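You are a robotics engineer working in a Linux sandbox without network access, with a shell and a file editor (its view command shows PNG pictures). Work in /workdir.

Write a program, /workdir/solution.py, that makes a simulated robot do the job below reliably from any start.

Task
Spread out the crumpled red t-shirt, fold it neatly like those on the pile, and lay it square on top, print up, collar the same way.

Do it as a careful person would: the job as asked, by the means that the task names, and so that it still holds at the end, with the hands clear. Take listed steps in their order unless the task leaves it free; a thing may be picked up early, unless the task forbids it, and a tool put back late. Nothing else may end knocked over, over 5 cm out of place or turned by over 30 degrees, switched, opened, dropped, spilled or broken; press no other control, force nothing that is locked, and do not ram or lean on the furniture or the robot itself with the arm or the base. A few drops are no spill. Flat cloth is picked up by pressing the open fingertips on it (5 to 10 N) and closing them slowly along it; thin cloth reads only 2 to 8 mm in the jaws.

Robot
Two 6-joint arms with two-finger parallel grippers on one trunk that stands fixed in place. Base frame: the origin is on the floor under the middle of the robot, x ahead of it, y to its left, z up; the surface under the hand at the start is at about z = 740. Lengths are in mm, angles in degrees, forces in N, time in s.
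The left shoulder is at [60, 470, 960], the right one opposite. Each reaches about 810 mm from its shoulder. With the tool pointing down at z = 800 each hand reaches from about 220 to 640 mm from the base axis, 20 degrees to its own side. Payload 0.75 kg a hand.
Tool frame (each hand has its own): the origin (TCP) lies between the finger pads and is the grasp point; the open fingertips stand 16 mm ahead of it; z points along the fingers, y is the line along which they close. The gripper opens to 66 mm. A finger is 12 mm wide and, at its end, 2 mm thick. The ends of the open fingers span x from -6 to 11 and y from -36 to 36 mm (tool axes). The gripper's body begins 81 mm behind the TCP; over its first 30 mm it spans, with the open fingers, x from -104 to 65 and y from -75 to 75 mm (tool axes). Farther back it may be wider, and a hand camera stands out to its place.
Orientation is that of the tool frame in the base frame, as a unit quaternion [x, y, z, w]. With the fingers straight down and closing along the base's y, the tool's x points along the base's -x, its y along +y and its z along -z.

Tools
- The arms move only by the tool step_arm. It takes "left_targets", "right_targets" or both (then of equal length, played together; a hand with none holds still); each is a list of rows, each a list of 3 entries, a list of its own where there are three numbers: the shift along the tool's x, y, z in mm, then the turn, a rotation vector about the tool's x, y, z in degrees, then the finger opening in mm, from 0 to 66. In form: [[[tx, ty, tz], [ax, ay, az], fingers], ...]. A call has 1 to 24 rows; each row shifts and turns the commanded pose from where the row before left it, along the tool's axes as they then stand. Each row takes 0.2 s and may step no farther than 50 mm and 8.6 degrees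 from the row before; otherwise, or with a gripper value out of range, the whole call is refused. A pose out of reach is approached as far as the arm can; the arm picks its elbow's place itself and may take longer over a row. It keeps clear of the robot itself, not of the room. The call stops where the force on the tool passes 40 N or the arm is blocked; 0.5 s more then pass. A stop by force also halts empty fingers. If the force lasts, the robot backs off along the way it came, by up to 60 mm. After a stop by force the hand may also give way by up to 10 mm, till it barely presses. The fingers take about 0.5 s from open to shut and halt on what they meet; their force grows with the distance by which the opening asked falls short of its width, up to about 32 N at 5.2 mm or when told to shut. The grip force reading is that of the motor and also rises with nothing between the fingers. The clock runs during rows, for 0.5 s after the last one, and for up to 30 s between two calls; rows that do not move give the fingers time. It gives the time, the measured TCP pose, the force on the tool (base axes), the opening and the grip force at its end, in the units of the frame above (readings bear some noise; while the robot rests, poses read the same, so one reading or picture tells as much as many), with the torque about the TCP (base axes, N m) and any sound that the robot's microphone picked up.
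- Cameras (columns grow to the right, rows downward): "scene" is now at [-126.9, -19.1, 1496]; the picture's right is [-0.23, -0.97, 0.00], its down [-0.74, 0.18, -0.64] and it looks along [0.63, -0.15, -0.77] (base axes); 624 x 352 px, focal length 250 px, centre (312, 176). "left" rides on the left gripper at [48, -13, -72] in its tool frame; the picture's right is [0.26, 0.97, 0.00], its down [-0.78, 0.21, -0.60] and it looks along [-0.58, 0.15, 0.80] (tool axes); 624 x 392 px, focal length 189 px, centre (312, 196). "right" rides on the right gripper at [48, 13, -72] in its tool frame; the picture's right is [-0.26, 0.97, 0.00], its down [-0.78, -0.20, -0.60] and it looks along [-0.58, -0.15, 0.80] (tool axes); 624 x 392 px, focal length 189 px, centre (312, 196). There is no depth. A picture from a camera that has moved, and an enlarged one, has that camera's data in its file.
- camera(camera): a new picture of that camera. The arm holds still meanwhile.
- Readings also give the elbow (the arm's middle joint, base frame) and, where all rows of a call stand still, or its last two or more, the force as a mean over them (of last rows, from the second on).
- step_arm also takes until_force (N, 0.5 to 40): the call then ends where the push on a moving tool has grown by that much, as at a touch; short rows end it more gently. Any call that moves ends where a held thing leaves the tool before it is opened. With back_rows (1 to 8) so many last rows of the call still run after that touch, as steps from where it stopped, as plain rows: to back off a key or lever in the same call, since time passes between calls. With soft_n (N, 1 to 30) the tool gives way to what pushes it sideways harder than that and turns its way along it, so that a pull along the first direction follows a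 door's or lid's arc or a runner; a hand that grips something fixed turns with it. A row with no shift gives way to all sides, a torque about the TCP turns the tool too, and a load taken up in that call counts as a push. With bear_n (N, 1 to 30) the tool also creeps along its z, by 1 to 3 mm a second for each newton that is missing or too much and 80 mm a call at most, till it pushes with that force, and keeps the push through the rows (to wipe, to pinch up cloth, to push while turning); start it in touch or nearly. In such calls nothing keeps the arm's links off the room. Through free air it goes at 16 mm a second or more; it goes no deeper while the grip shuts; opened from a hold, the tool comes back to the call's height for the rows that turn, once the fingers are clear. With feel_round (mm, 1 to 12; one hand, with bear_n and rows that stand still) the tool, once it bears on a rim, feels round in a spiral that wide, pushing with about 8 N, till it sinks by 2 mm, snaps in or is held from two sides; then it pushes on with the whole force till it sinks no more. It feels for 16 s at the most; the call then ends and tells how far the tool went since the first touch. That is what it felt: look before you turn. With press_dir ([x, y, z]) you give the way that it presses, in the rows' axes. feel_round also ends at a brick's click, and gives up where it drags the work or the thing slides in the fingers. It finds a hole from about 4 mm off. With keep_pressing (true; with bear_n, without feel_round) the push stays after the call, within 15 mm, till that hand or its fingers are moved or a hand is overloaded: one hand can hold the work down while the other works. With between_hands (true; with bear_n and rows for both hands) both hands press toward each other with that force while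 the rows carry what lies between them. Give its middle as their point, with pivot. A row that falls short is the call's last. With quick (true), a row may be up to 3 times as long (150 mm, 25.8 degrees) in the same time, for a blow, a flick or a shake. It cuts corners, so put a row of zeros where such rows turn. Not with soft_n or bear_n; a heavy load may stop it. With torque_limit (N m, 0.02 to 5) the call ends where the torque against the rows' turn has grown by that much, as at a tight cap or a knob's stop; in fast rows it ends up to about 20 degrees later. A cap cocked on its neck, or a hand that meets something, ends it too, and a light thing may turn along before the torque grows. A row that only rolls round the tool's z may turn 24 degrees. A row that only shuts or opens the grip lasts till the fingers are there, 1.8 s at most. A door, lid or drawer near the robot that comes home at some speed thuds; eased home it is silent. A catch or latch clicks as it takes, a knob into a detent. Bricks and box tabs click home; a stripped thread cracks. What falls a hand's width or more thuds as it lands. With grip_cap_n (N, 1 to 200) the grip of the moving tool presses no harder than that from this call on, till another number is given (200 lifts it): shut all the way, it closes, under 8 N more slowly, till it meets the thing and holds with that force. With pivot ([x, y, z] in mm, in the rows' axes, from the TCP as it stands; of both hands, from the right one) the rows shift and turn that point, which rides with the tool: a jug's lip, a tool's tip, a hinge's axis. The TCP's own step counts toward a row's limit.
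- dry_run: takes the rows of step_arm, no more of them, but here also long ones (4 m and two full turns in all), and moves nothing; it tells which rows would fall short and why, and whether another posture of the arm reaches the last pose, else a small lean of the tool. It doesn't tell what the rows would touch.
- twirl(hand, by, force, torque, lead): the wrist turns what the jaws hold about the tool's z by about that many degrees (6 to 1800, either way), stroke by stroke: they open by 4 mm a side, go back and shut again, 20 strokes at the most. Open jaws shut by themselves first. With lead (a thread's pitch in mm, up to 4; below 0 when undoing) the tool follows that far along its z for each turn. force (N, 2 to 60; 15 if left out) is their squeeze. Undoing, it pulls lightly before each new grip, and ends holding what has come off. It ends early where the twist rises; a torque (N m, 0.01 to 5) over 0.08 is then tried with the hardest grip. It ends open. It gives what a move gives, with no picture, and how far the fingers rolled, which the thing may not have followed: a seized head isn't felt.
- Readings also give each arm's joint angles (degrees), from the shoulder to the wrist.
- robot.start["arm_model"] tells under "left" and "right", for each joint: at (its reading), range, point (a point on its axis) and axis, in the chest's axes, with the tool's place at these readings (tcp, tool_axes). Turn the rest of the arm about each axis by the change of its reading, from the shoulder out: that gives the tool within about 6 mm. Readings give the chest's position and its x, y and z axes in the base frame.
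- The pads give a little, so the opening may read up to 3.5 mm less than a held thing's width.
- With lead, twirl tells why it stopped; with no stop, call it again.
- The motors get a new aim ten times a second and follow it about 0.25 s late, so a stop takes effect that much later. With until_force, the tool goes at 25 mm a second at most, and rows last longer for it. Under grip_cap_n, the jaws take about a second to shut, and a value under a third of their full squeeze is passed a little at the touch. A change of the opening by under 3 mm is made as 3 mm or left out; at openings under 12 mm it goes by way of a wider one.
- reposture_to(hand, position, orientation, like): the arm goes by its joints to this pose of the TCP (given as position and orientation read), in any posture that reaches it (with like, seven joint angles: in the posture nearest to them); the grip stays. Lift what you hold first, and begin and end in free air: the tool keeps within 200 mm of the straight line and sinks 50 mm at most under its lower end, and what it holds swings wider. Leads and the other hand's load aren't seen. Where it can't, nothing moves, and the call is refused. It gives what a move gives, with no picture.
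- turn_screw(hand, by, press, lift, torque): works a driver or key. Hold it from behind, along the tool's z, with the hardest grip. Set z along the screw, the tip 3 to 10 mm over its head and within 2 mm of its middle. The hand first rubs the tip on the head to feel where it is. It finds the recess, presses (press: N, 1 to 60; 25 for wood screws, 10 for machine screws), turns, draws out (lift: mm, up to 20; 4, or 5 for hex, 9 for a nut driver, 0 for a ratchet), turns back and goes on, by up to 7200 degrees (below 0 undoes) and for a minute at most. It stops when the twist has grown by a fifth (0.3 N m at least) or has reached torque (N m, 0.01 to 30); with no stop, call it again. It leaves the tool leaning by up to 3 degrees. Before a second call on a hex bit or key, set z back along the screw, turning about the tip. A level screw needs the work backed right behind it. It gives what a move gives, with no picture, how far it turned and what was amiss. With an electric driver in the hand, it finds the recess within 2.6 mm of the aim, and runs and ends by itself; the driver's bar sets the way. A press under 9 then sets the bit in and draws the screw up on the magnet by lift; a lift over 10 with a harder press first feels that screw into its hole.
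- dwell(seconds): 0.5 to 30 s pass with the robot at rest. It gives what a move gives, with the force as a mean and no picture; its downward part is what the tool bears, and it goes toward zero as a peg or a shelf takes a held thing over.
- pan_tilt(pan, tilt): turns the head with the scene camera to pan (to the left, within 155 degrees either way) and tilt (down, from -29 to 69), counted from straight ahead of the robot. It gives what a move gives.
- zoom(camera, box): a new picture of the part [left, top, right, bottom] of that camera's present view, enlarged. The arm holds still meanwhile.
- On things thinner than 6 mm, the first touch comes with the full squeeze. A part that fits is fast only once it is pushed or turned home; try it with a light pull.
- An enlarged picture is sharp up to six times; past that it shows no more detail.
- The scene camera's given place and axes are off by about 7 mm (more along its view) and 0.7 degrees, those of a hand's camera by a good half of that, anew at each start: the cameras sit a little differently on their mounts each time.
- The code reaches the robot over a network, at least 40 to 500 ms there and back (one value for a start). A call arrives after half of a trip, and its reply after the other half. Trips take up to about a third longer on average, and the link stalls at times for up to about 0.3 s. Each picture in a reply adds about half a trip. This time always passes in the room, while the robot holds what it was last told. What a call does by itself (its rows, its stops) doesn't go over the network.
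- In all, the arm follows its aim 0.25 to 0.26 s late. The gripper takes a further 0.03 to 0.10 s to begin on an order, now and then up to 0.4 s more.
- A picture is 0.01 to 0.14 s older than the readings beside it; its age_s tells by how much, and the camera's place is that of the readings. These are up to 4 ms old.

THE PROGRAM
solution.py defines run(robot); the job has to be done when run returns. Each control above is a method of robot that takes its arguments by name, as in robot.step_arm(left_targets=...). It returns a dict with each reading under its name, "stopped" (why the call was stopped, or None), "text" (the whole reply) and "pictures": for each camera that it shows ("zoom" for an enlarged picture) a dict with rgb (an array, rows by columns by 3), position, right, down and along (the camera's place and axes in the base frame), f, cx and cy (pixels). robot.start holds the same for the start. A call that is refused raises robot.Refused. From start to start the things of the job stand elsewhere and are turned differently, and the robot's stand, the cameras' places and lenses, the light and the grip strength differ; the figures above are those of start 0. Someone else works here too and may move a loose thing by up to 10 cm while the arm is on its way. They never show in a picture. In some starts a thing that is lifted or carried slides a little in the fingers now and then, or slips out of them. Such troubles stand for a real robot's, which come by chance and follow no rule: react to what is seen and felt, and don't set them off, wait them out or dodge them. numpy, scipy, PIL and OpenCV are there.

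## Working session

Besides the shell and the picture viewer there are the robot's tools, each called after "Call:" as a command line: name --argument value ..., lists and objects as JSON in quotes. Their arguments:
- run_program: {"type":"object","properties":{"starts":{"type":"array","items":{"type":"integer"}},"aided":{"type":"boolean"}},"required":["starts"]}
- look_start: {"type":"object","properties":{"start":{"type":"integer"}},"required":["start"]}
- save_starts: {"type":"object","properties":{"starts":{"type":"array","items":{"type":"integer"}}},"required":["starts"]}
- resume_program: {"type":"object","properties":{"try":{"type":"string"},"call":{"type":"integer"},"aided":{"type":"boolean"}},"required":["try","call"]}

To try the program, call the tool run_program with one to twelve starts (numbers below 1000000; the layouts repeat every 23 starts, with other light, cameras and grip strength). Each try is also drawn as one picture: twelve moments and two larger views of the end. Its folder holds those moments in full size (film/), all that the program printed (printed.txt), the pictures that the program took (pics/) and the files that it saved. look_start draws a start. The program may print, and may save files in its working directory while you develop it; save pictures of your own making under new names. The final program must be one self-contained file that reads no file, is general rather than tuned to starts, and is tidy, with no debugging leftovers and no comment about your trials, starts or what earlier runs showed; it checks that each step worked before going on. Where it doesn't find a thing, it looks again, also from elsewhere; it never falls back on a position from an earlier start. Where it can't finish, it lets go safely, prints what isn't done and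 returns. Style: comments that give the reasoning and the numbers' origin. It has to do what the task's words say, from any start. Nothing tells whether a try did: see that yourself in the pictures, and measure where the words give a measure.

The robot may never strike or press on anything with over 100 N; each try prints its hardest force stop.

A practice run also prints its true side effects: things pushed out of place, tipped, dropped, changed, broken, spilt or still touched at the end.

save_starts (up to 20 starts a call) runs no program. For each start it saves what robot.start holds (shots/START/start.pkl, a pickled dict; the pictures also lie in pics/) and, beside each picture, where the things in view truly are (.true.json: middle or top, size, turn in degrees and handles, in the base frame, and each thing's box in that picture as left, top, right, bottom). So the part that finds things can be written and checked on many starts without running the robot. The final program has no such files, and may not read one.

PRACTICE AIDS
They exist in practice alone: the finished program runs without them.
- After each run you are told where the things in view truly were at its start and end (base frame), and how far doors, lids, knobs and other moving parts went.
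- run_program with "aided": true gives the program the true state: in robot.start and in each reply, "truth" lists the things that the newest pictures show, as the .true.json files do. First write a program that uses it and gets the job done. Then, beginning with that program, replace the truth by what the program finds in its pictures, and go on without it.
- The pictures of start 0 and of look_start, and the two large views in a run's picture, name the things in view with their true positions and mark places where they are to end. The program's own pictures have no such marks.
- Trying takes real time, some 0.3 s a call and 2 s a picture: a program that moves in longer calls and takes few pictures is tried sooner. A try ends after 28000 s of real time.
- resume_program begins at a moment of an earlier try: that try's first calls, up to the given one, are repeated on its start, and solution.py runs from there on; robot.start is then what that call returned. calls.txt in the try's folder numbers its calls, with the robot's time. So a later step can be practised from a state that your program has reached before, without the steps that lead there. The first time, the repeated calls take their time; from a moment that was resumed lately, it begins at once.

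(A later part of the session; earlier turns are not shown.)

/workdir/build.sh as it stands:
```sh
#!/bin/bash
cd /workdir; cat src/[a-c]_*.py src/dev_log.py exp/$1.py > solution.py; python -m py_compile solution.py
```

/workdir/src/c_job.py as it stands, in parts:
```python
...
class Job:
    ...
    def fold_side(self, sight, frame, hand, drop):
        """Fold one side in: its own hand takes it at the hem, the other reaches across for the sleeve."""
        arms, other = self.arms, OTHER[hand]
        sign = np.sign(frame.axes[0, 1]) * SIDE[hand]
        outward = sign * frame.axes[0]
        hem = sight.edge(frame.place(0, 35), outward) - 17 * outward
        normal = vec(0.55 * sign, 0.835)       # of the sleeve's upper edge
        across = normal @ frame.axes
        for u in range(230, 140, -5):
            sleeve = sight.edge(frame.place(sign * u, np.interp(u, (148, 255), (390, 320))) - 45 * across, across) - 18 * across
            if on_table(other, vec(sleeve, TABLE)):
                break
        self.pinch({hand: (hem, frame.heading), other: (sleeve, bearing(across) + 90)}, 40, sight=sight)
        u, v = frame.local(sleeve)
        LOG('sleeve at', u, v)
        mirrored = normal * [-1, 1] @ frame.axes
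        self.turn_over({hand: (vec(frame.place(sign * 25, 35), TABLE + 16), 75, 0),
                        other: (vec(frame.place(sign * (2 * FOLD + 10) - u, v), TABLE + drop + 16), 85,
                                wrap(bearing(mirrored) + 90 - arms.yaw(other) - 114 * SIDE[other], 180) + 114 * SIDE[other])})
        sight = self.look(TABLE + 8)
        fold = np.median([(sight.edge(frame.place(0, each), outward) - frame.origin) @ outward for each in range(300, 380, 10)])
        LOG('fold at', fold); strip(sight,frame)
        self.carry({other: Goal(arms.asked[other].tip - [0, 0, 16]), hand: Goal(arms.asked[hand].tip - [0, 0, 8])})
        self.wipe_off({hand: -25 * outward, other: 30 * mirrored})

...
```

```bash
cd /workdir && cat exp/j4.py; echo ------; cat exp/j1.py; echo -----; cat tools/multi.py tools/plan.py tools/log.sh; cat /tmp/f.py; cat tools/dry.py
```

```text
def run(robot):
    robot=Spy(robot); j=restore(robot,'014_start0'); a=j.arms
    try:
        s=j.look(); f=j.middle_line(s,s.find_yoke()); LOG('frame',f.origin,f.heading)
        j.fold_side(s,f,RIGHT,6); s=j.look(); strip(s,f)
        j.fold_side(s,f,LEFT,12)
        s=j.look(TABLE+10); strip(s,f)
        j.fold_in_half(s,f)
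        home=j.pile
        j.slide_pile(Frame([370,-250],-5)); j.look_at_pile(); LOG('pile',j.pile.origin,j.pile.heading)
        s=j.look(TABLE+15); strip(s,f,range(200,420,35))
        j.lay_on_pile(s,f)
        j.look_at_pile()
        j.slide_pile(home)
        j.look_at_pile()
    except Setback as e: print(e)
------
def run(robot):
    robot=Spy(robot); j=Job(robot)
    try:
        j.turn_head(); j.step_aside(); j.calibrate(); j.survey()
        LOG('fix',j.fix.as_rotvec(degrees=True),j.arms.bias,'pile',j.pile.origin,j.pile.heading,'near',j.near,'middle',j.middle); dump(j)
        j.shake_out(j.look(TABLE+10))
        s=j.look(); f=s.find_yoke(); m=s.matches(f); LOG('yoke',f.origin,f.heading,m[YOKE].mean(),m[NECK].mean())
        j.lay_by_shoulders(s,f)
        s=j.look(); f=s.find_yoke(); m=s.matches(f); LOG('yoke',f.origin,f.heading,m[YOKE].mean(),m[NECK].mean(),m.mean())
    except Setback as e: print(e)
-----
import sys; sys.path.insert(0,'/workdir/tools')
from lib import *
# usage: multi.py cols scale RUN:from[:to] ...
ims=[]
for a in sys.argv[3:]:
    r,lo,hi=(a.split(':')+['999'])[:3]
    for f in sorted(glob.glob(f'/workdir/runs/{r}*/pics/*.png')):
        n=int(os.path.basename(f).split('_')[0])
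        if int(lo)<=n<=int(hi) and n>0:
            im=cv2.imread(f)[...,::-1].copy(); cv2.putText(im,f'{r}:{n}',(4,20),0,0.7,(255,255,0),2); ims.append(im)
save('a',grid(ims,int(sys.argv[1]),float(sys.argv[2]))); print(len(ims))
import sys; sys.path.insert(0,'/workdir/tools')
from vis import *
# usage: plan.py cols x0,x1,y0,y1,k,z RUN:PIC ...
x0,x1,y0,y1,k,z=eval(sys.argv[2])
save('a',grid([Canvas(pic(a),z=z,x0=x0,x1=x1,y0=y0,y1=y1,k=k,label=a).im for a in sys.argv[3:]],int(sys.argv[1])))
#!/bin/bash
# usage: log.sh run [from]
awk -v f=${2:-0} '/^[0-9]+ t=/{n=$1} n>=f' /workdir/runs/$1*/log.txt | sed 's/ corners.*//; s/step_arm //' | grep -v "zoom zoom" | awk '!(/truth/ && $0==p){print} /truth/{p=$0}' | cut -c1-230
exec(open('/workdir/tools/dry.py').read())
j=S.restore(S.Spy(Fake(0)),'014_start0'); j.step_aside(); f=S.Frame([645,36],-176.6)
s=sight(f,S.PATTERN); j.look=lambda *a:s
j.fold_side(s,f,'right',6); j.fold_side(s,f,'left',6)
s=sight(f,rect(91,0,410)); j.fold_in_half(s,f); j.slide_pile(S.Frame([370,-250],0)); j.pile=S.Frame([370,-250],0)
s=sight(f,rect(91,190,410)); j.lay_on_pile(s,f); show(5000)
import sys; sys.argv=['x','0']; sys.path.insert(0,'/workdir/tools')
exec(open('/workdir/tools/fake.py').read().replace("solution.run(Fake(int(sys.argv[1])))",""))
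S=solution; import cv2
class Pic:
    """a synthetic plan view of a red polygon"""
    def __init__(s,poly): s.poly=poly
    def plan(s,h):
        im=np.zeros((300,540,3),np.uint8)+np.uint8([140,100,60]); cv2.fillPoly(im,[np.round((s.poly-S.CORNER)/2)[:,::-1].astype(np.int32)],(180,60,55)); return im
def sight(f,P): return S.Sight(Pic(f.place(*np.array(P,float).T)))
def rect(w,a,b): return [(-w,a),(w,a),(w,b),(-w,b)]
def show(n=3000): print(open('log.txt').read()[-n:]); open('log.txt','w')
```

```bash
cd /workdir && sed -i 's/frame.place(0, 35), outward/frame.place(0, 42), outward/; s/frame.place(sign \* 25, 35)/frame.place(sign * 25, 45)/' src/c_job.py && ./build.sh j4
```

```text
(no output)
```

Call:
resume_program --try "017_start0" --call 44 --aided true

```text
start 0: the program ran to its end; ended at 156 s after 37 calls; force stops 1, the hardest at 41 N; side effects: tee pile was pushed out of place; holiday tee is still touched; picture: runs/025_start0/film.png
truly, at the start (base frame, mm): small red t-shirt middle [394.0, 42.0, 753.0], its own corners (two of the hem, then the upper outer ends) [[438.0, 176.0, 757.0], [318.0, 35.0, 741.0], [571.0, 74.0, 744.0], [424.0, 3.0, 756.0]], the middle of its top edge [422.0, 15.0, 750.0], 35% lying open; folded green t-shirt middle [370.0, -381.0, 792.0], turned -90.0 degrees; folded cream t-shirt middle [378.0, -375.0, 771.0], turned -89.0 degrees; folded green t-shirt middle [370.0, -383.0, 750.0], turned -91.0 degrees
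truly, at the end (base frame, mm): small red t-shirt middle [319.0, 23.0, 760.0], its own corners (two of the hem, then the upper outer ends) [[264.0, 42.0, 775.0], [310.0, -33.0, 753.0], [283.0, 27.0, 748.0], [333.0, 1.0, 768.0]], the middle of its top edge [190.0, 24.0, 742.0], 18% lying open; folded cream t-shirt middle [372.0, -242.0, 771.0], turned -87.0 degrees; folded green t-shirt middle [366.0, -247.0, 750.0], turned -90.0 degrees; folded green t-shirt middle [364.0, -250.0, 792.0], turned -88.0 degrees
a move ended early: stopped in row 2 (right hand): the force on the tool passed its limit at 41 N (the readings are from after the stop); the commanded pose is now the measured one
```

```bash
cd /workdir; tools/log.sh 025 | grep -v truth; python tools/multi.py 4 0.64 025:63
```

```text
frame [644.80585573  35.60206685] -176.62517432368182
2 t=77.7 real=10 pinch<fold_side | l [337, -187, 786] F[-4, 11, 3] gap 40.0/0 | r [622, -114, 801] F[3, 2, 3] gap 40.2/0
4 t=79.4 real=10 pinch<fold_side | l [328, -196, 750] F[-2, 14, 11] gap 39.8/0 | r [617, -107, 747] F[-3, -2, 9] gap 39.8/0
5 t=81.9 real=43 pinch<fold_side | l [325, -199, 750] F[0, 3, 7] gap 2.9/32 | r [615, -105, 746] F[2, 1, 8] gap 2.2/32
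sleeve at 209.5 337.81822429906543
6 t=86.6 real=88 carry<turn_over | l [323, 45, 762] F[6, -6, 0] gap 2.8/32 | r [610, 5, 770] F[0, 3, 3] gap 2.2/32
fold at 52.00000000000002
   widths [(20, -142, 25), (75, -137, 53), (130, 0, 55), (185, 0, 52), (240, -187, 48), (295, -227, 48), (350, -181, 52), (405, -52, 52)]
8 t=87.9 real=21 carry<fold_side | l [325, 42, 757] F[3, -1, 4] gap 2.8/32 | r [608, 3, 758] F[-11, -8, 6] gap 2.2/32
9 t=89.8 real=37 wipe_off<fold_side | l [291, 63, 775] F[5, -10, -5] gap 23.8/0 | r [607, 23, 770] F[7, 10, -7] gap 24.2/0
10 t=93.8 real=15 step_aside<wipe_off | l [301, 470, 980] F[1, 0, -4] gap 39.7/0 | r [306, -470, 985] F[7, 0, 1] gap 40.2/0
   widths [(20, 0, 0), (75, -148, 52), (130, -151, 39), (185, -154, 35), (240, -189, 34), (295, -232, 31), (350, -215, 36), (405, -134, 36)]
12 t=98.6 real=9 pinch<fold_side | l [607, 171, 801] F[3, -2, 3] gap 39.7/0 | r [302, 200, 786] F[-4, -15, 4] gap 40.2/0
14 t=100.4 real=9 pinch<fold_side | l [600, 163, 744] F[9, -5, 12] gap 39.4/0 | r [294, 213, 750] F[-1, -11, 9] gap 40.0/0
15 t=106.5 real=69 pinch<fold_side | l [599, 158, 745] F[10, -7, 10] gap 3.8/12 | r [290, 213, 749] F[-1, -5, 5] gap 2.2/9
sleeve at -193.4 345.96130841121493
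16 t=111.4 real=58 carry<turn_over | l [612, 66, 769] F[2, -1, 2] gap 3.7/12 | r [310, 1, 762] F[5, 10, -1] gap 2.2/9
fold at 48.99999999999997
   widths [(20, -64, 0), (75, -65, 48), (130, -57, 0), (185, -58, 0), (240, -57, 0), (295, -52, 6), (350, -50, 38), (405, -45, 34)]
18 t=112.7 real=11 carry<fold_side | l [610, 67, 758] F[-11, 7, 3] gap 3.7/12 | r [312, 5, 760] F[1, 2, 3] gap 2.2/9
19 t=114.5 real=24 wipe_off<fold_side | l [606, 45, 764] F[0, 0, -5] gap 23.8/0 | r [285, -18, 780] F[5, 9, -4] gap 24.2/0
20 t=118.2 real=14 step_aside<wipe_off | l [306, 470, 983] F[7, 0, 0] gap 39.7/0 | r [300, -470, 980] F[0, 1, -6] gap 40.2/0
   widths [(20, 0, 0), (75, -59, 54), (130, -55, 49), (185, -54, 43), (240, -53, 48), (295, -44, 53), (350, -42, 54), (405, -39, 46)]
22 t=122.3 real=4 pinch<fold_in_half | l [597, 80, 800] F[2, 0, 2] gap 43.7/0 | r [584, -7, 795] F[-8, -7, 2] gap 44.2/0
24 t=124.1 real=9 pinch<fold_in_half | l [590, 70, 748] F[1, 1, 9] gap 43.6/0 | r [583, 3, 754] F[-10, -11, 12] gap 44.0/0
25 t=126.0 real=24 pinch<fold_in_half | l [587, 65, 748] F[7, -7, 11] gap 4.4/32 | r [579, 6, 752] F[-2, -2, 5] gap 2.8/32
26 t=129.6 real=42 carry<turn_over | l [301, 57, 771] F[2, -2, 3] gap 4.2/32 | r [319, -16, 772] F[2, 2, 4] gap 2.5/32
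27 t=131.8 real=29 wipe_off<fold_in_half | l [263, 59, 791] F[4, -7, -6] gap 24.2/0 | r [279, -22, 792] F[5, 7, -5] gap 23.6/0
28 t=136.6 real=13 step_aside<wipe_off | l [301, 471, 985] F[-6, 0, -4] gap 40.2/0 | r [300, -470, 984] F[-4, 0, -4] gap 39.6/0
29 t=140.7 real=7 slide_pile<_run_code | r [391, -515, 785] F[2, -1, 2] gap 65.6/0
30 t=144.8 real=11 slide_pile<_run_code | r [366, -370, 755] F[5, 1, -7] gap 65.6/0
31 t=148.9 real=7 slide_pile<_run_code | r [300, -471, 982] F[-2, 0, -4] gap 39.6/0
pile [ 366.45337789 -256.29019314] 4.1522228717803955
   widths [(200, 0, 0), (235, -57, 51), (270, -59, 58), (305, -59, 64), (340, -65, 76), (375, -52, 54), (410, -41, 48)]
34 t=153.4 real=5 pinch<lay_on_pile | l [416, 67, 796] F[-7, 5, 4] gap 44.2/0 | r [421, -21, 796] F[1, 0, 2] gap 43.6/0
36 t=155.1 real=10 pinch<lay_on_pile | l [412, 56, 748] F[-7, 9, 15] gap 44.3/0 | r [415, -18, 744] F[2, -3, 13] gap 44.2/2
37 t=156.3 real=17 pinch<lay_on_pile | l [411, 55, 747] F[0, -1, 1] gap 2.2/32 | r [404, -18, 744] F[-2, -2, 0] gap 2.0/32
    !! stopped in row 2 (right hand): the force on the tool passed its limit at 41 N (the readings are from after the stop); the commanded pose is now the measured one ['stops so far: 1, the hardest at 41 N', 'stopped in row 2 (ri
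9
```

View /workdir/view/a.png

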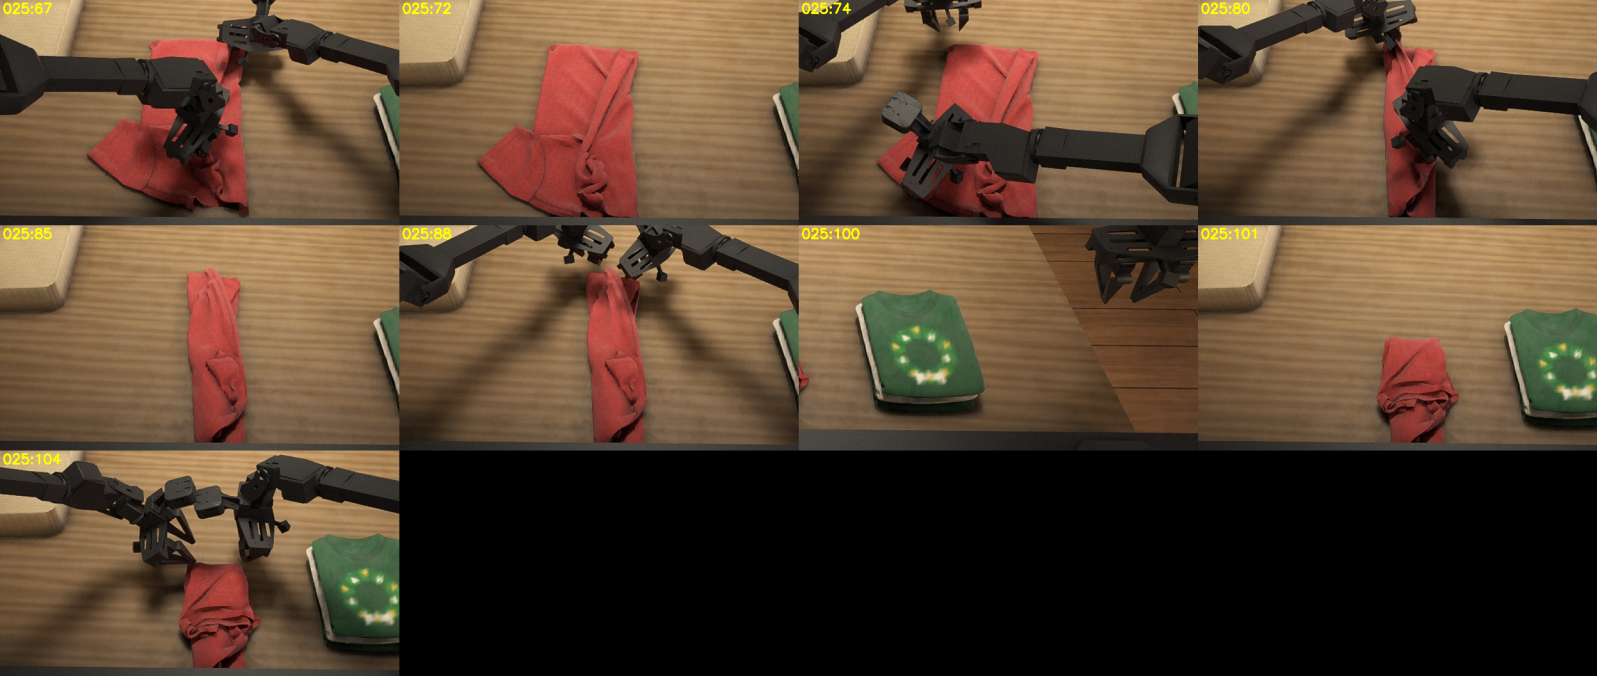

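```bash
cd /workdir && ls runs/025_start0/pics | head -40; python tools/plan.py 3 200,700,-260,300,1.0,744 025:61 025:67 025:72 2>&1 | tail -3; grep truth runs/025_start0/log.txt | sed 's/ corners.*//' | head -12
```

```text
059_zoom.json
059_zoom.png
062_zoom.json
062_zoom.png
067_zoom.json
067_zoom.png
072_zoom.json
072_zoom.png
074_zoom.json
074_zoom.png
080_zoom.json
080_zoom.png
085_zoom.json
085_zoom.png
088_zoom.json
088_zoom.png
100_zoom.json
100_zoom.png
101_zoom.json
101_zoom.png
104_zoom.json
104_zoom.png
    f=glob.glob('/workdir/runs/'+a.replace(':','*/pics/')+'*.png')[0]; d=load(f); st=os.path.dirname(f)+'/../state.pkl'
      ~~~~~~~~~~~~~~~~~~~~~~~~~~~~~~~~~~~~~~~~~~~~~~~~~~~~~~~~~~~~^^^
IndexError: list index out of range
     truth [[630, 196, 751], [641, -112, 742], [314, -218, 748], [323, 254, 755]] neck [236, 23, 742] open 0.94 top 770.0
     truth [[630, 196, 751], [641, -112, 742], [314, -218, 748], [323, 254, 755]] neck [236, 23, 742] open 0.94 top 770.0
     truth [[630, 196, 751], [641, -112, 742], [314, -218, 748], [323, 254, 755]] neck [236, 23, 742] open 0.94 top 770.0
     truth [[630, 196, 751], [641, -112, 742], [314, -218, 748], [323, 254, 755]] neck [236, 23, 742] open 0.94 top 770.0
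     truth [[630, 196, 751], [642, -111, 742], [311, -224, 745], [323, 254, 755]] neck [236, 22, 742] open 0.95 top 770.0
     truth [[626, 178, 744], [637, -119, 743], [324, -215, 742], [331, 247, 755]] neck [238, 15, 742] open 0.93 top 770.0
     truth [[626, 178, 744], [628, -2, 762], [339, 35, 751], [331, 247, 755]] neck [238, 16, 742] open 0.6 top 787.0
     truth [[626, 178, 744], [627, -3, 762], [339, 36, 752], [331, 247, 755]] neck [238, 16, 742] open 0.6 top 787.0
     truth [[626, 178, 744], [623, -6, 751], [343, 35, 752], [331, 247, 755]] neck [238, 16, 742] open 0.6 top 785.0
     truth [[614, 179, 744], [570, 7, 750], [306, 42, 755], [317, 262, 754]] neck [213, 33, 742] open 0.58 top 778.0
     truth [[614, 179, 744], [570, 7, 750], [306, 42, 755], [317, 262, 754]] neck [213, 33, 742] open 0.58 top 778.0
     truth [[614, 179, 744], [570, 7, 750], [306, 42, 755], [317, 262, 754]] neck [213, 33, 742] open 0.58 top 778.0
```

```bash
cd /workdir && python tools/plan.py 3 190,690,-240,290,1.0,744 025:059 025:067 025:072 2>&1 | tail -3; ls runs/025_start0/film | head -20
```

```text
00_69s.png
01_78s.png
02_87s.png
03_94s.png
04_100s.png
05_106s.png
06_122s.png
07_130s.png
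08_137s.png
09_145s.png
10_153s.png
11_156s.png
```

View /workdir/view/a.png

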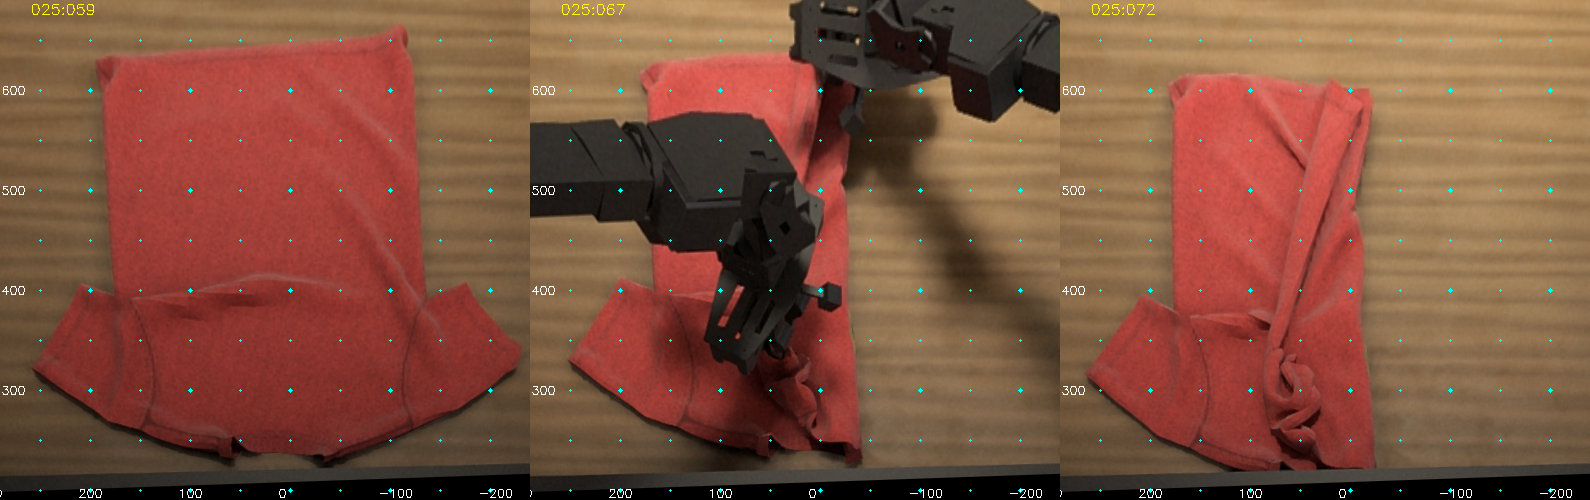

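```bash
cd /workdir && ls runs/023_start0/pics | grep png | tr '\n' ' '; tools/log.sh 023 | grep -v truth | head -40; sed -n '/def turn_over/,/def slide_pile/p' exp/c_job_024.py; sed -n '/def fold_sleeve/,/def fold_in_half/p' runs/023_start0/solution.py; tail -22 runs/023_start0/solution.py
```

```text
059_zoom.png 062_zoom.png 067_zoom.png 069_zoom.png 073_zoom.png 076_zoom.png 078_zoom.png 082_zoom.png 083_zoom.png 085_zoom.png 098_zoom.png 099_zoom.png 102_zoom.png 106_zoom.png 109_zoom.png 111_zoom.png 115_zoom.png frame [644.80585573  35.60206685] -176.62517432368182
2 t=75.8 real=6 pinch<fold_sleeves | l [339, 240, 797] F[1, -2, 3] gap 40.0/0 | r [346, -212, 799] F[2, 1, 4] gap 40.2/0
4 t=77.5 real=6 pinch<fold_sleeves | l [331, 237, 743] F[0, 2, 26] gap 40.2/1 | r [342, -208, 743] F[-1, -3, 16] gap 39.7/0
5 t=83.6 real=57 pinch<fold_sleeves | l [333, 235, 743] F[-4, 5, 21] gap 3.5/11 | r [341, -205, 742] F[-3, -2, 17] gap 1.7/31
6 t=86.7 real=32 carry<turn_over | l [330, 24, 766] F[-6, 11, 2] gap 3.1/10
fold at 97.99999999999997 more 19.999999999999943
   widths [(20, -112, 153), (75, 0, 158), (130, 0, 159), (185, -102, 159), (240, -97, 164), (295, -96, 225), (350, -98, 233), (405, -54, 101)]
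8 t=88.0 real=10 carry<fold_sleeves | l [328, 3, 752] F[-6, 11, 3] gap 3.1/10
10 t=90.1 real=18 wipe_off<fold_sleeves | l [333, -59, 788] F[-7, 16, 2] gap 24.1/0
11 t=93.6 real=29 step_aside<fold_sleeves | l [302, 469, 980] F[3, 0, -3] gap 40.1/0
   widths [(20, -110, 151), (75, -110, 158), (130, -103, 159), (185, -96, 160), (240, -91, 164), (295, -88, 225), (350, -92, 235), (405, -84, 114)]
13 t=97.1 real=24 carry<turn_over | r [310, 13, 772] F[-6, -10, 2] gap 1.7/32
fold at 122.50000000000003 more 69.00000000000006
   widths [(20, -110, 125), (75, -110, 120), (130, -103, 0), (185, -96, 0), (240, -91, 116), (295, -88, 119), (350, -92, 124), (405, -83, 107)]
15 t=98.8 real=10 carry<fold_sleeves | r [305, 82, 755] F[-6, -16, 2] gap 1.7/33
17 t=100.9 real=13 wipe_off<fold_sleeves | r [298, 137, 765] F[2, 2, -5] gap 23.8/0
18 t=104.8 real=8 step_aside<fold_sleeves | r [301, -469, 982] F[1, 1, -5] gap 39.7/0
   widths [(20, -108, 111), (75, -110, 102), (130, -105, 91), (185, -104, 83), (240, -101, 82), (295, -104, 77), (350, -112, 76), (405, -93, 71)]
21 t=109.3 real=6 pinch<fold_in_half | l [634, 124, 802] F[2, -1, 3] gap 44.2/0 | r [629, -63, 799] F[-2, -1, 2] gap 43.7/0
23 t=111.0 real=5 pinch<fold_in_half | l [628, 115, 748] F[0, 1, 10] gap 44.0/0 | r [627, -55, 751] F[-9, -7, 11] gap 43.4/0
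24 t=112.7 real=15 pinch<fold_in_half | l [625, 110, 748] F[2, -3, 8] gap 3.1/32 | r [623, -52, 751] F[-10, -6, 5] gap 2.5/32
25 t=116.8 real=36 carry<turn_over | l [269, 92, 769] F[2, -1, 3] gap 3.0/32 | r [289, -66, 772] F[2, 1, 4] gap 2.3/32
26 t=118.6 real=13 wipe_off<fold_in_half | l [231, 92, 793] F[4, -6, -5] gap 24.0/0 | r [250, -71, 793] F[5, 5, -4] gap 24.2/0
27 t=123.3 real=6 step_aside<fold_in_half | l [300, 469, 986] F[-6, 0, -4] gap 40.0/0 | r [298, -470, 986] F[-6, 1, -3] gap 40.3/0
28 t=127.4 real=5 slide_pile<_run_code | r [392, -515, 784] F[2, -1, 3] gap 66.0/0
29 t=131.6 real=11 slide_pile<_run_code | r [376, -371, 755] F[6, 0, -7] gap 66.0/0
30 t=135.7 real=6 slide_pile<_run_code | r [299, -471, 981] F[-1, -1, -5] gap 40.0/0
pile [ 363.55135136 -258.90810811] 9.462322235107422
   widths [(200, -102, 62), (235, -105, 96), (270, -109, 102), (305, -113, 106), (340, -111, 114), (375, -109, 118), (410, -84, 70)]
33 t=140.1 real=5 pinch<lay_on_pile | l [434, 114, 794] F[-6, 4, 3] gap 44.0/0 | r [441, -58, 797] F[1, 0, 3] gap 44.0/0
35 t=141.8 real=6 pinch<lay_on_pile | l [432, 107, 749] F[-5, 6, 14] gap 44.2/1 | r [435, -52, 747] F[1, -1, 10] gap 44.2/0
36 t=143.3 real=16 pinch<lay_on_pile | l [430, 104, 749] F[-1, 1, 8] gap 5.4/32 | r [433, -50, 746] F[0, 1, 8] gap 3.8/32
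37 t=145.7 real=17 carry<lay_on_pile | l [319, 104, 1018] F[2, -2, -5] gap 5.3/32 | r [326, -61, 1017] F[1, 1, -5] gap 3.7/32
39 t=148.3 real=17 carry<lay_on_pile | l [482, -153, 991] F[-12, 14, -2] gap 5.3/32 | r [502, -319, 1003] F[1, 1, 4] gap 3.6/31
41 t=151.6 real=75 carry<lay_on_pile | l [283, -192, 822] F[3, -3, 6] gap 5.3/32 | r [294, -355, 818] F[8, 2, -2] gap 3.6/31
43 t=154.2 real=43 wipe_off<lay_on_pile | l [250, -190, 820] F[2, -6, -5] gap 23.8/0 | r [260, -361, 853] F[0, 0, -6] gap 23.6/0
44 t=158.3 real=31 step_aside<lay_on_pile | l [300, 469, 987] F[-6, 0, -3] gap 39.8/0 | r [299, -470, 985] F[-6, 1, -3] gap 39.6/0
    def turn_over(self, paths, apex, drop, yaws=None):
        """Carry each hand's pinch along an arc from one point to another, ending drop above the table."""
        begun = {hand: self.arms.yaw(hand) for hand in paths}

        def at(hand, part, rise):
            begin, end = paths[hand]
            tip = vec(begin + part * (end - begin), TABLE + rise * apex + (1 - rise) * part * drop)
            if yaws is None:
                return in_air(hand, tip, begun[hand])
            yaw = begun[hand] + part * wrap(yaws[hand] - begun[hand])
            return in_air(hand, tip, yaw, lean=32, toward=yaw)

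        self.carry(*({hand: at(hand, *each) for hand in paths}
                     for each in ((0.22, 0.6), (0.5, 1), (0.8, 0.92), (0.97, 0.5), (1, 0))), step=35)

    def wipe_off(self, hands, way, length):
        """Let go on the move: the cloth's end stands upright in the jaws, and the trailing finger lays it flat."""
        tips = {hand: self.arms.asked[hand].tip for hand in hands}
        self.arms.move(*({hand: Goal(tips[hand] + vec(part * length * way, up), gap=24) for hand in hands}
                         for part, up in ((0.05, 0), (0.2, 0), (0.55, 0), (1, 0), (1.1, 40))))

    def fold_hem_flaps(self, sight, frame):
        outward = {hand: np.sign(frame.axes[0, 1]) * SIDE[hand] * frame.axes[0] for hand in HANDS}
        middle = frame.place(0, 45)
        points = {hand: sight.edge(middle, outward[hand]) - 16 * outward[hand] for hand in HANDS}
        self.pinch({hand: (points[hand], frame.heading) for hand in HANDS}, 36, sight=sight)
        for hand in HANDS:
            self.turn_over({hand: (points[hand], middle + 15 * outward[hand] + 10 * frame.axes[1])}, 95, 14)
            SNAP(self,(220,-270,740),(740,380,760))
            self.wipe_off([hand], -outward[hand], 25)
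            self.step_aside(hand)

    def fold_sleeves(self, sight, frame):
        signs = {hand: np.sign(frame.axes[0, 1]) * SIDE[hand] for hand in HANDS}
        edge = frame.local(outline(sight.mask))
        tips = {hand: edge[np.argmax(edge @ [signs[hand], 0.15])] - [20 * signs[hand], 3] for hand in HANDS}
        self.pinch({hand: (frame.place(*tips[hand]), frame.heading) for hand in HANDS}, 40, sight=sight)
        for hand, drop in zip(HANDS, (6, 12)):
            outward = signs[hand] * frame.axes[0]
            self.turn_over({hand: (frame.place(*tips[hand]), frame.place(signs[hand] * (2 * FOLD + 20 - 228), 320))}, 80, drop + 22)
            sight = self.look(TABLE + 8)
            fold = np.median([(sight.edge(frame.place(0, each), outward) - frame.origin) @ outward for each in range(320, 375, 10)])
            more = np.clip(2 * (fold - FOLD), 0, 50)
            LOG('fold at', fold, 'more', more); strip(sight,frame)
            self.carry({hand: Goal(self.arms.asked[hand].tip - vec(more * outward, 0))},
                       {hand: Goal(self.arms.asked[hand].tip - vec(more * outward, 22))}, step=25)
            self.wipe_off([hand], -outward, 45)
            self.step_aside(hand)
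            strip(self.look(TABLE + 10), frame)

    def fold_in_half(self, sight, frame):
        paths = {}
        edge = frame.local(outline(sight.mask))
        crease = np.percentile(edge[:, 1], 97) - PACKET[1]
        for hand in HANDS:
            sign = np.sign(frame.axes[0, 1]) * SIDE[hand]
            u, v = edge[np.argmax(edge @ [sign, -1])] + [-17 * sign, 17]
            while not on_table(hand, vec(frame.place(u, v), TABLE)) and v < 80:
                v += 2
            paths[hand] = (frame.place(u, v), frame.place(sign * min(abs(u), FOLD - 10), 2 * crease - v + 5))
        self.pinch({hand: (paths[hand][0],) for hand in HANDS}, 44, sight=sight)
        self.turn_over(paths, 110, 20, {hand: frame.heading + 180 - 115 * SIDE[hand] for hand in HANDS})
        self.wipe_off(HANDS, frame.axes[1], 32)
        self.step_aside()

    def slide_pile(self, goal):
    def fold_sleeves(self, sight, frame):
        signs = {hand: np.sign(frame.axes[0, 1]) * SIDE[hand] for hand in HANDS}
        edge = frame.local(outline(sight.mask))
        tips = {hand: edge[np.argmax(edge @ [signs[hand], 0.15])] - [20 * signs[hand], 3] for hand in HANDS}
        self.pinch({hand: (frame.place(*tips[hand]), frame.heading) for hand in HANDS}, 40, sight=sight)
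        for hand, drop in zip(HANDS, (6, 12)):
            (u, v), outward = tips[hand], signs[hand] * frame.axes[0]
            self.turn_over({hand: (frame.place(u, v), frame.place(signs[hand] * (2 * FOLD + 45) - u, v + 24))}, drop + 14)
            sight = self.look(TABLE + 8)
            fold = np.median([(sight.edge(frame.place(0, each), outward) - frame.origin) @ outward for each in range(330, 385, 10)])
            more = np.clip(2 * (fold - FOLD), 0, 70)
            LOG('fold at', fold, 'more', more); strip(sight,frame)
            self.carry({hand: Goal(self.arms.asked[hand].tip + vec(-more * outward + 4 * frame.axes[1], -14))}, step=25)
            SNAP(self,(220,-270,740),(740,380,760))
            self.wipe_off([hand], -outward)
            self.step_aside(hand)
            strip(self.look(TABLE + 10), frame)

    def fold_in_half(self, sight, frame):
    j.fix=Rot.from_rotvec(d['fix']); j.pile=Frame(*d['pile']); j.near=d['near']; j.middle=d['middle']; j.view=Picture.__new__(Picture); j.view.__dict__=d['view']
    for h in HANDS: j.arms.correct(h,d['bias'][h])
    dump(j); return j
def variant():
    import fcntl
    with open('/workdir/exp/queue','r+') as f:
        fcntl.flock(f,fcntl.LOCK_EX); L=f.read().strip().split('\n'); f.seek(0); f.truncate(); f.write('\n'.join(L[1:]+L[:1])+'\n')
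    LOG('variant',L[0]); print(L[0]); return eval('dict('+L[0]+')')
def SNAP(j,low=(200,-520,740),high=(620,200,1050)): j.zoom(low,high)
def strip(s,f,vs=range(20,420,55)): LOG('   widths',[(v,)+tuple(round(f.local(s.edge(f.place(0,v),sg*f.axes[0]))[0]) for sg in(-1,1)) for v in vs])
def run(robot):
    robot=Spy(robot); j=restore(robot,'014_start0'); a=j.arms
    try:
        s=j.look(); f=j.middle_line(s,s.find_yoke()); LOG('frame',f.origin,f.heading)
        j.fold_sleeves(s,f)
        s=j.look(TABLE+10)
        j.fold_in_half(s,f)
        j.slide_pile(Frame([370,-250],0)); j.look_at_pile(); LOG('pile',j.pile.origin,j.pile.heading)
        s=j.look(TABLE+15); strip(s,f,range(200,420,35))
        j.lay_on_pile(s,f)
        j.look_at_pile()
    except Setback as e: print(e)
```

```bash
cd /workdir && python tools/plan.py 4 190,690,-170,220,1.0,748 023:073 023:082 023:099 024:0$(ls runs/024_start0/pics | grep png | sed -n 5p | cut -c2-3) 2>&1 | tail -3; cp view/a.png view/b.png; python tools/multi.py 3 0.8 023:106:115
```

```text
4
```

View /workdir/view/b.png

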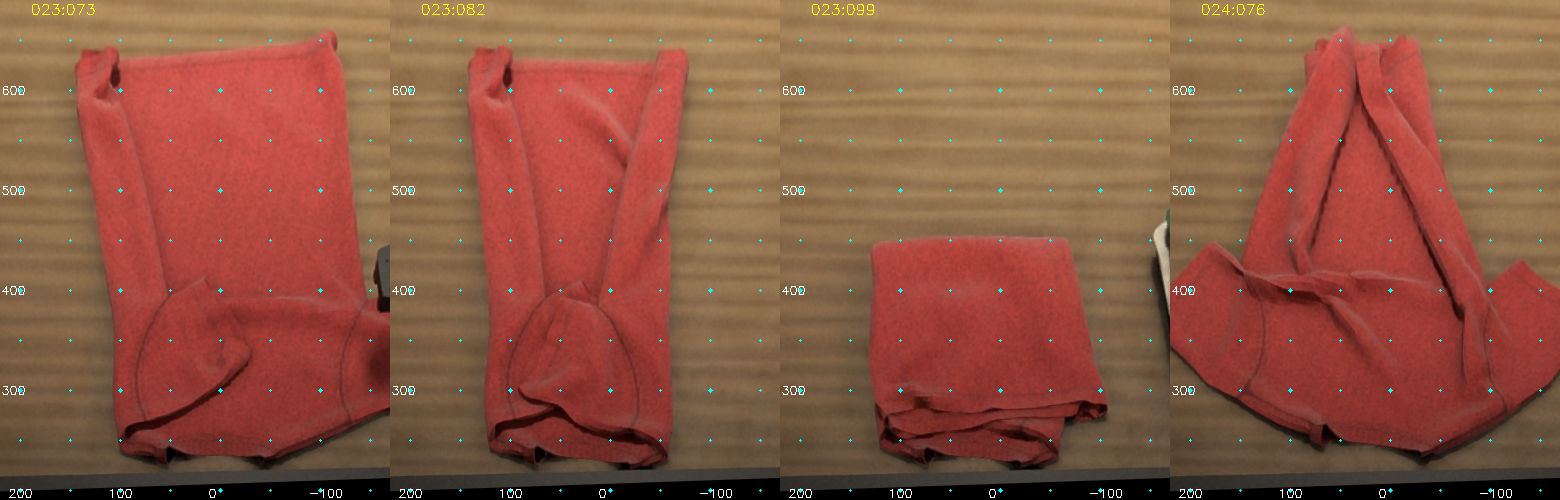

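View /workdir/view/a.png

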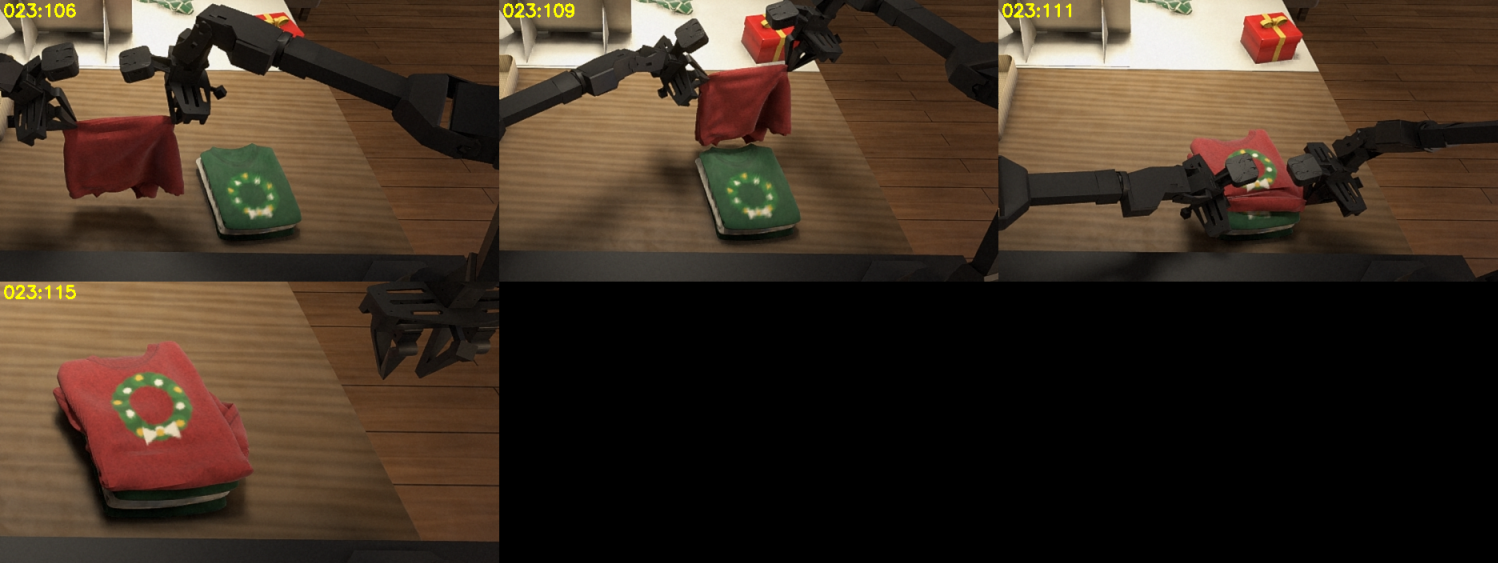

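```bash
cd /workdir && sed -n '/def turn_over/,/def fold_sleeves/p' runs/023_start0/solution.py; cp src/c_job.py exp/c_job_025.py
```

```text
    def turn_over(self, paths, drop, yaws=None):
        """Carry each hand's pinch along an arc from one point to another, ending drop above the table."""
        begun = {hand: self.arms.yaw(hand) for hand in paths}

        def at(hand, angle):
            (begin, end), part = paths[hand], (1 - np.cos(angle)) / 2
            # Flatter than a half circle, so that the flap never gets taut and pulls at the rest.
            height = (12 + 0.28 * np.linalg.norm(end - begin)) * np.sin(angle) + drop * angle / np.pi
            tip = vec(begin + part * (end - begin), TABLE + height)
            if yaws is None:
                return in_air(hand, tip, begun[hand])
            yaw = begun[hand] + part * wrap(yaws[hand] - begun[hand])
            return in_air(hand, tip, yaw, lean=32, toward=yaw)

        self.carry(*({hand: at(hand, angle) for hand in paths} for angle in np.linspace(0, np.pi, 7)[1:]), step=35)

    def wipe_off(self, hands, way, length=55):
        """Let go on the move: the cloth's end stands upright in the jaws, and the trailing finger lays it flat."""
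        tips = {hand: self.arms.asked[hand].tip for hand in hands}
        self.arms.move(*({hand: Goal(tips[hand] + vec(part * length * way, up), gap=24) for hand in hands}
                         for part, up in ((0.05, 0), (0.2, 0), (0.55, 0), (1, 0), (1.1, 40))))

    def fold_sleeves(self, sight, frame):
```

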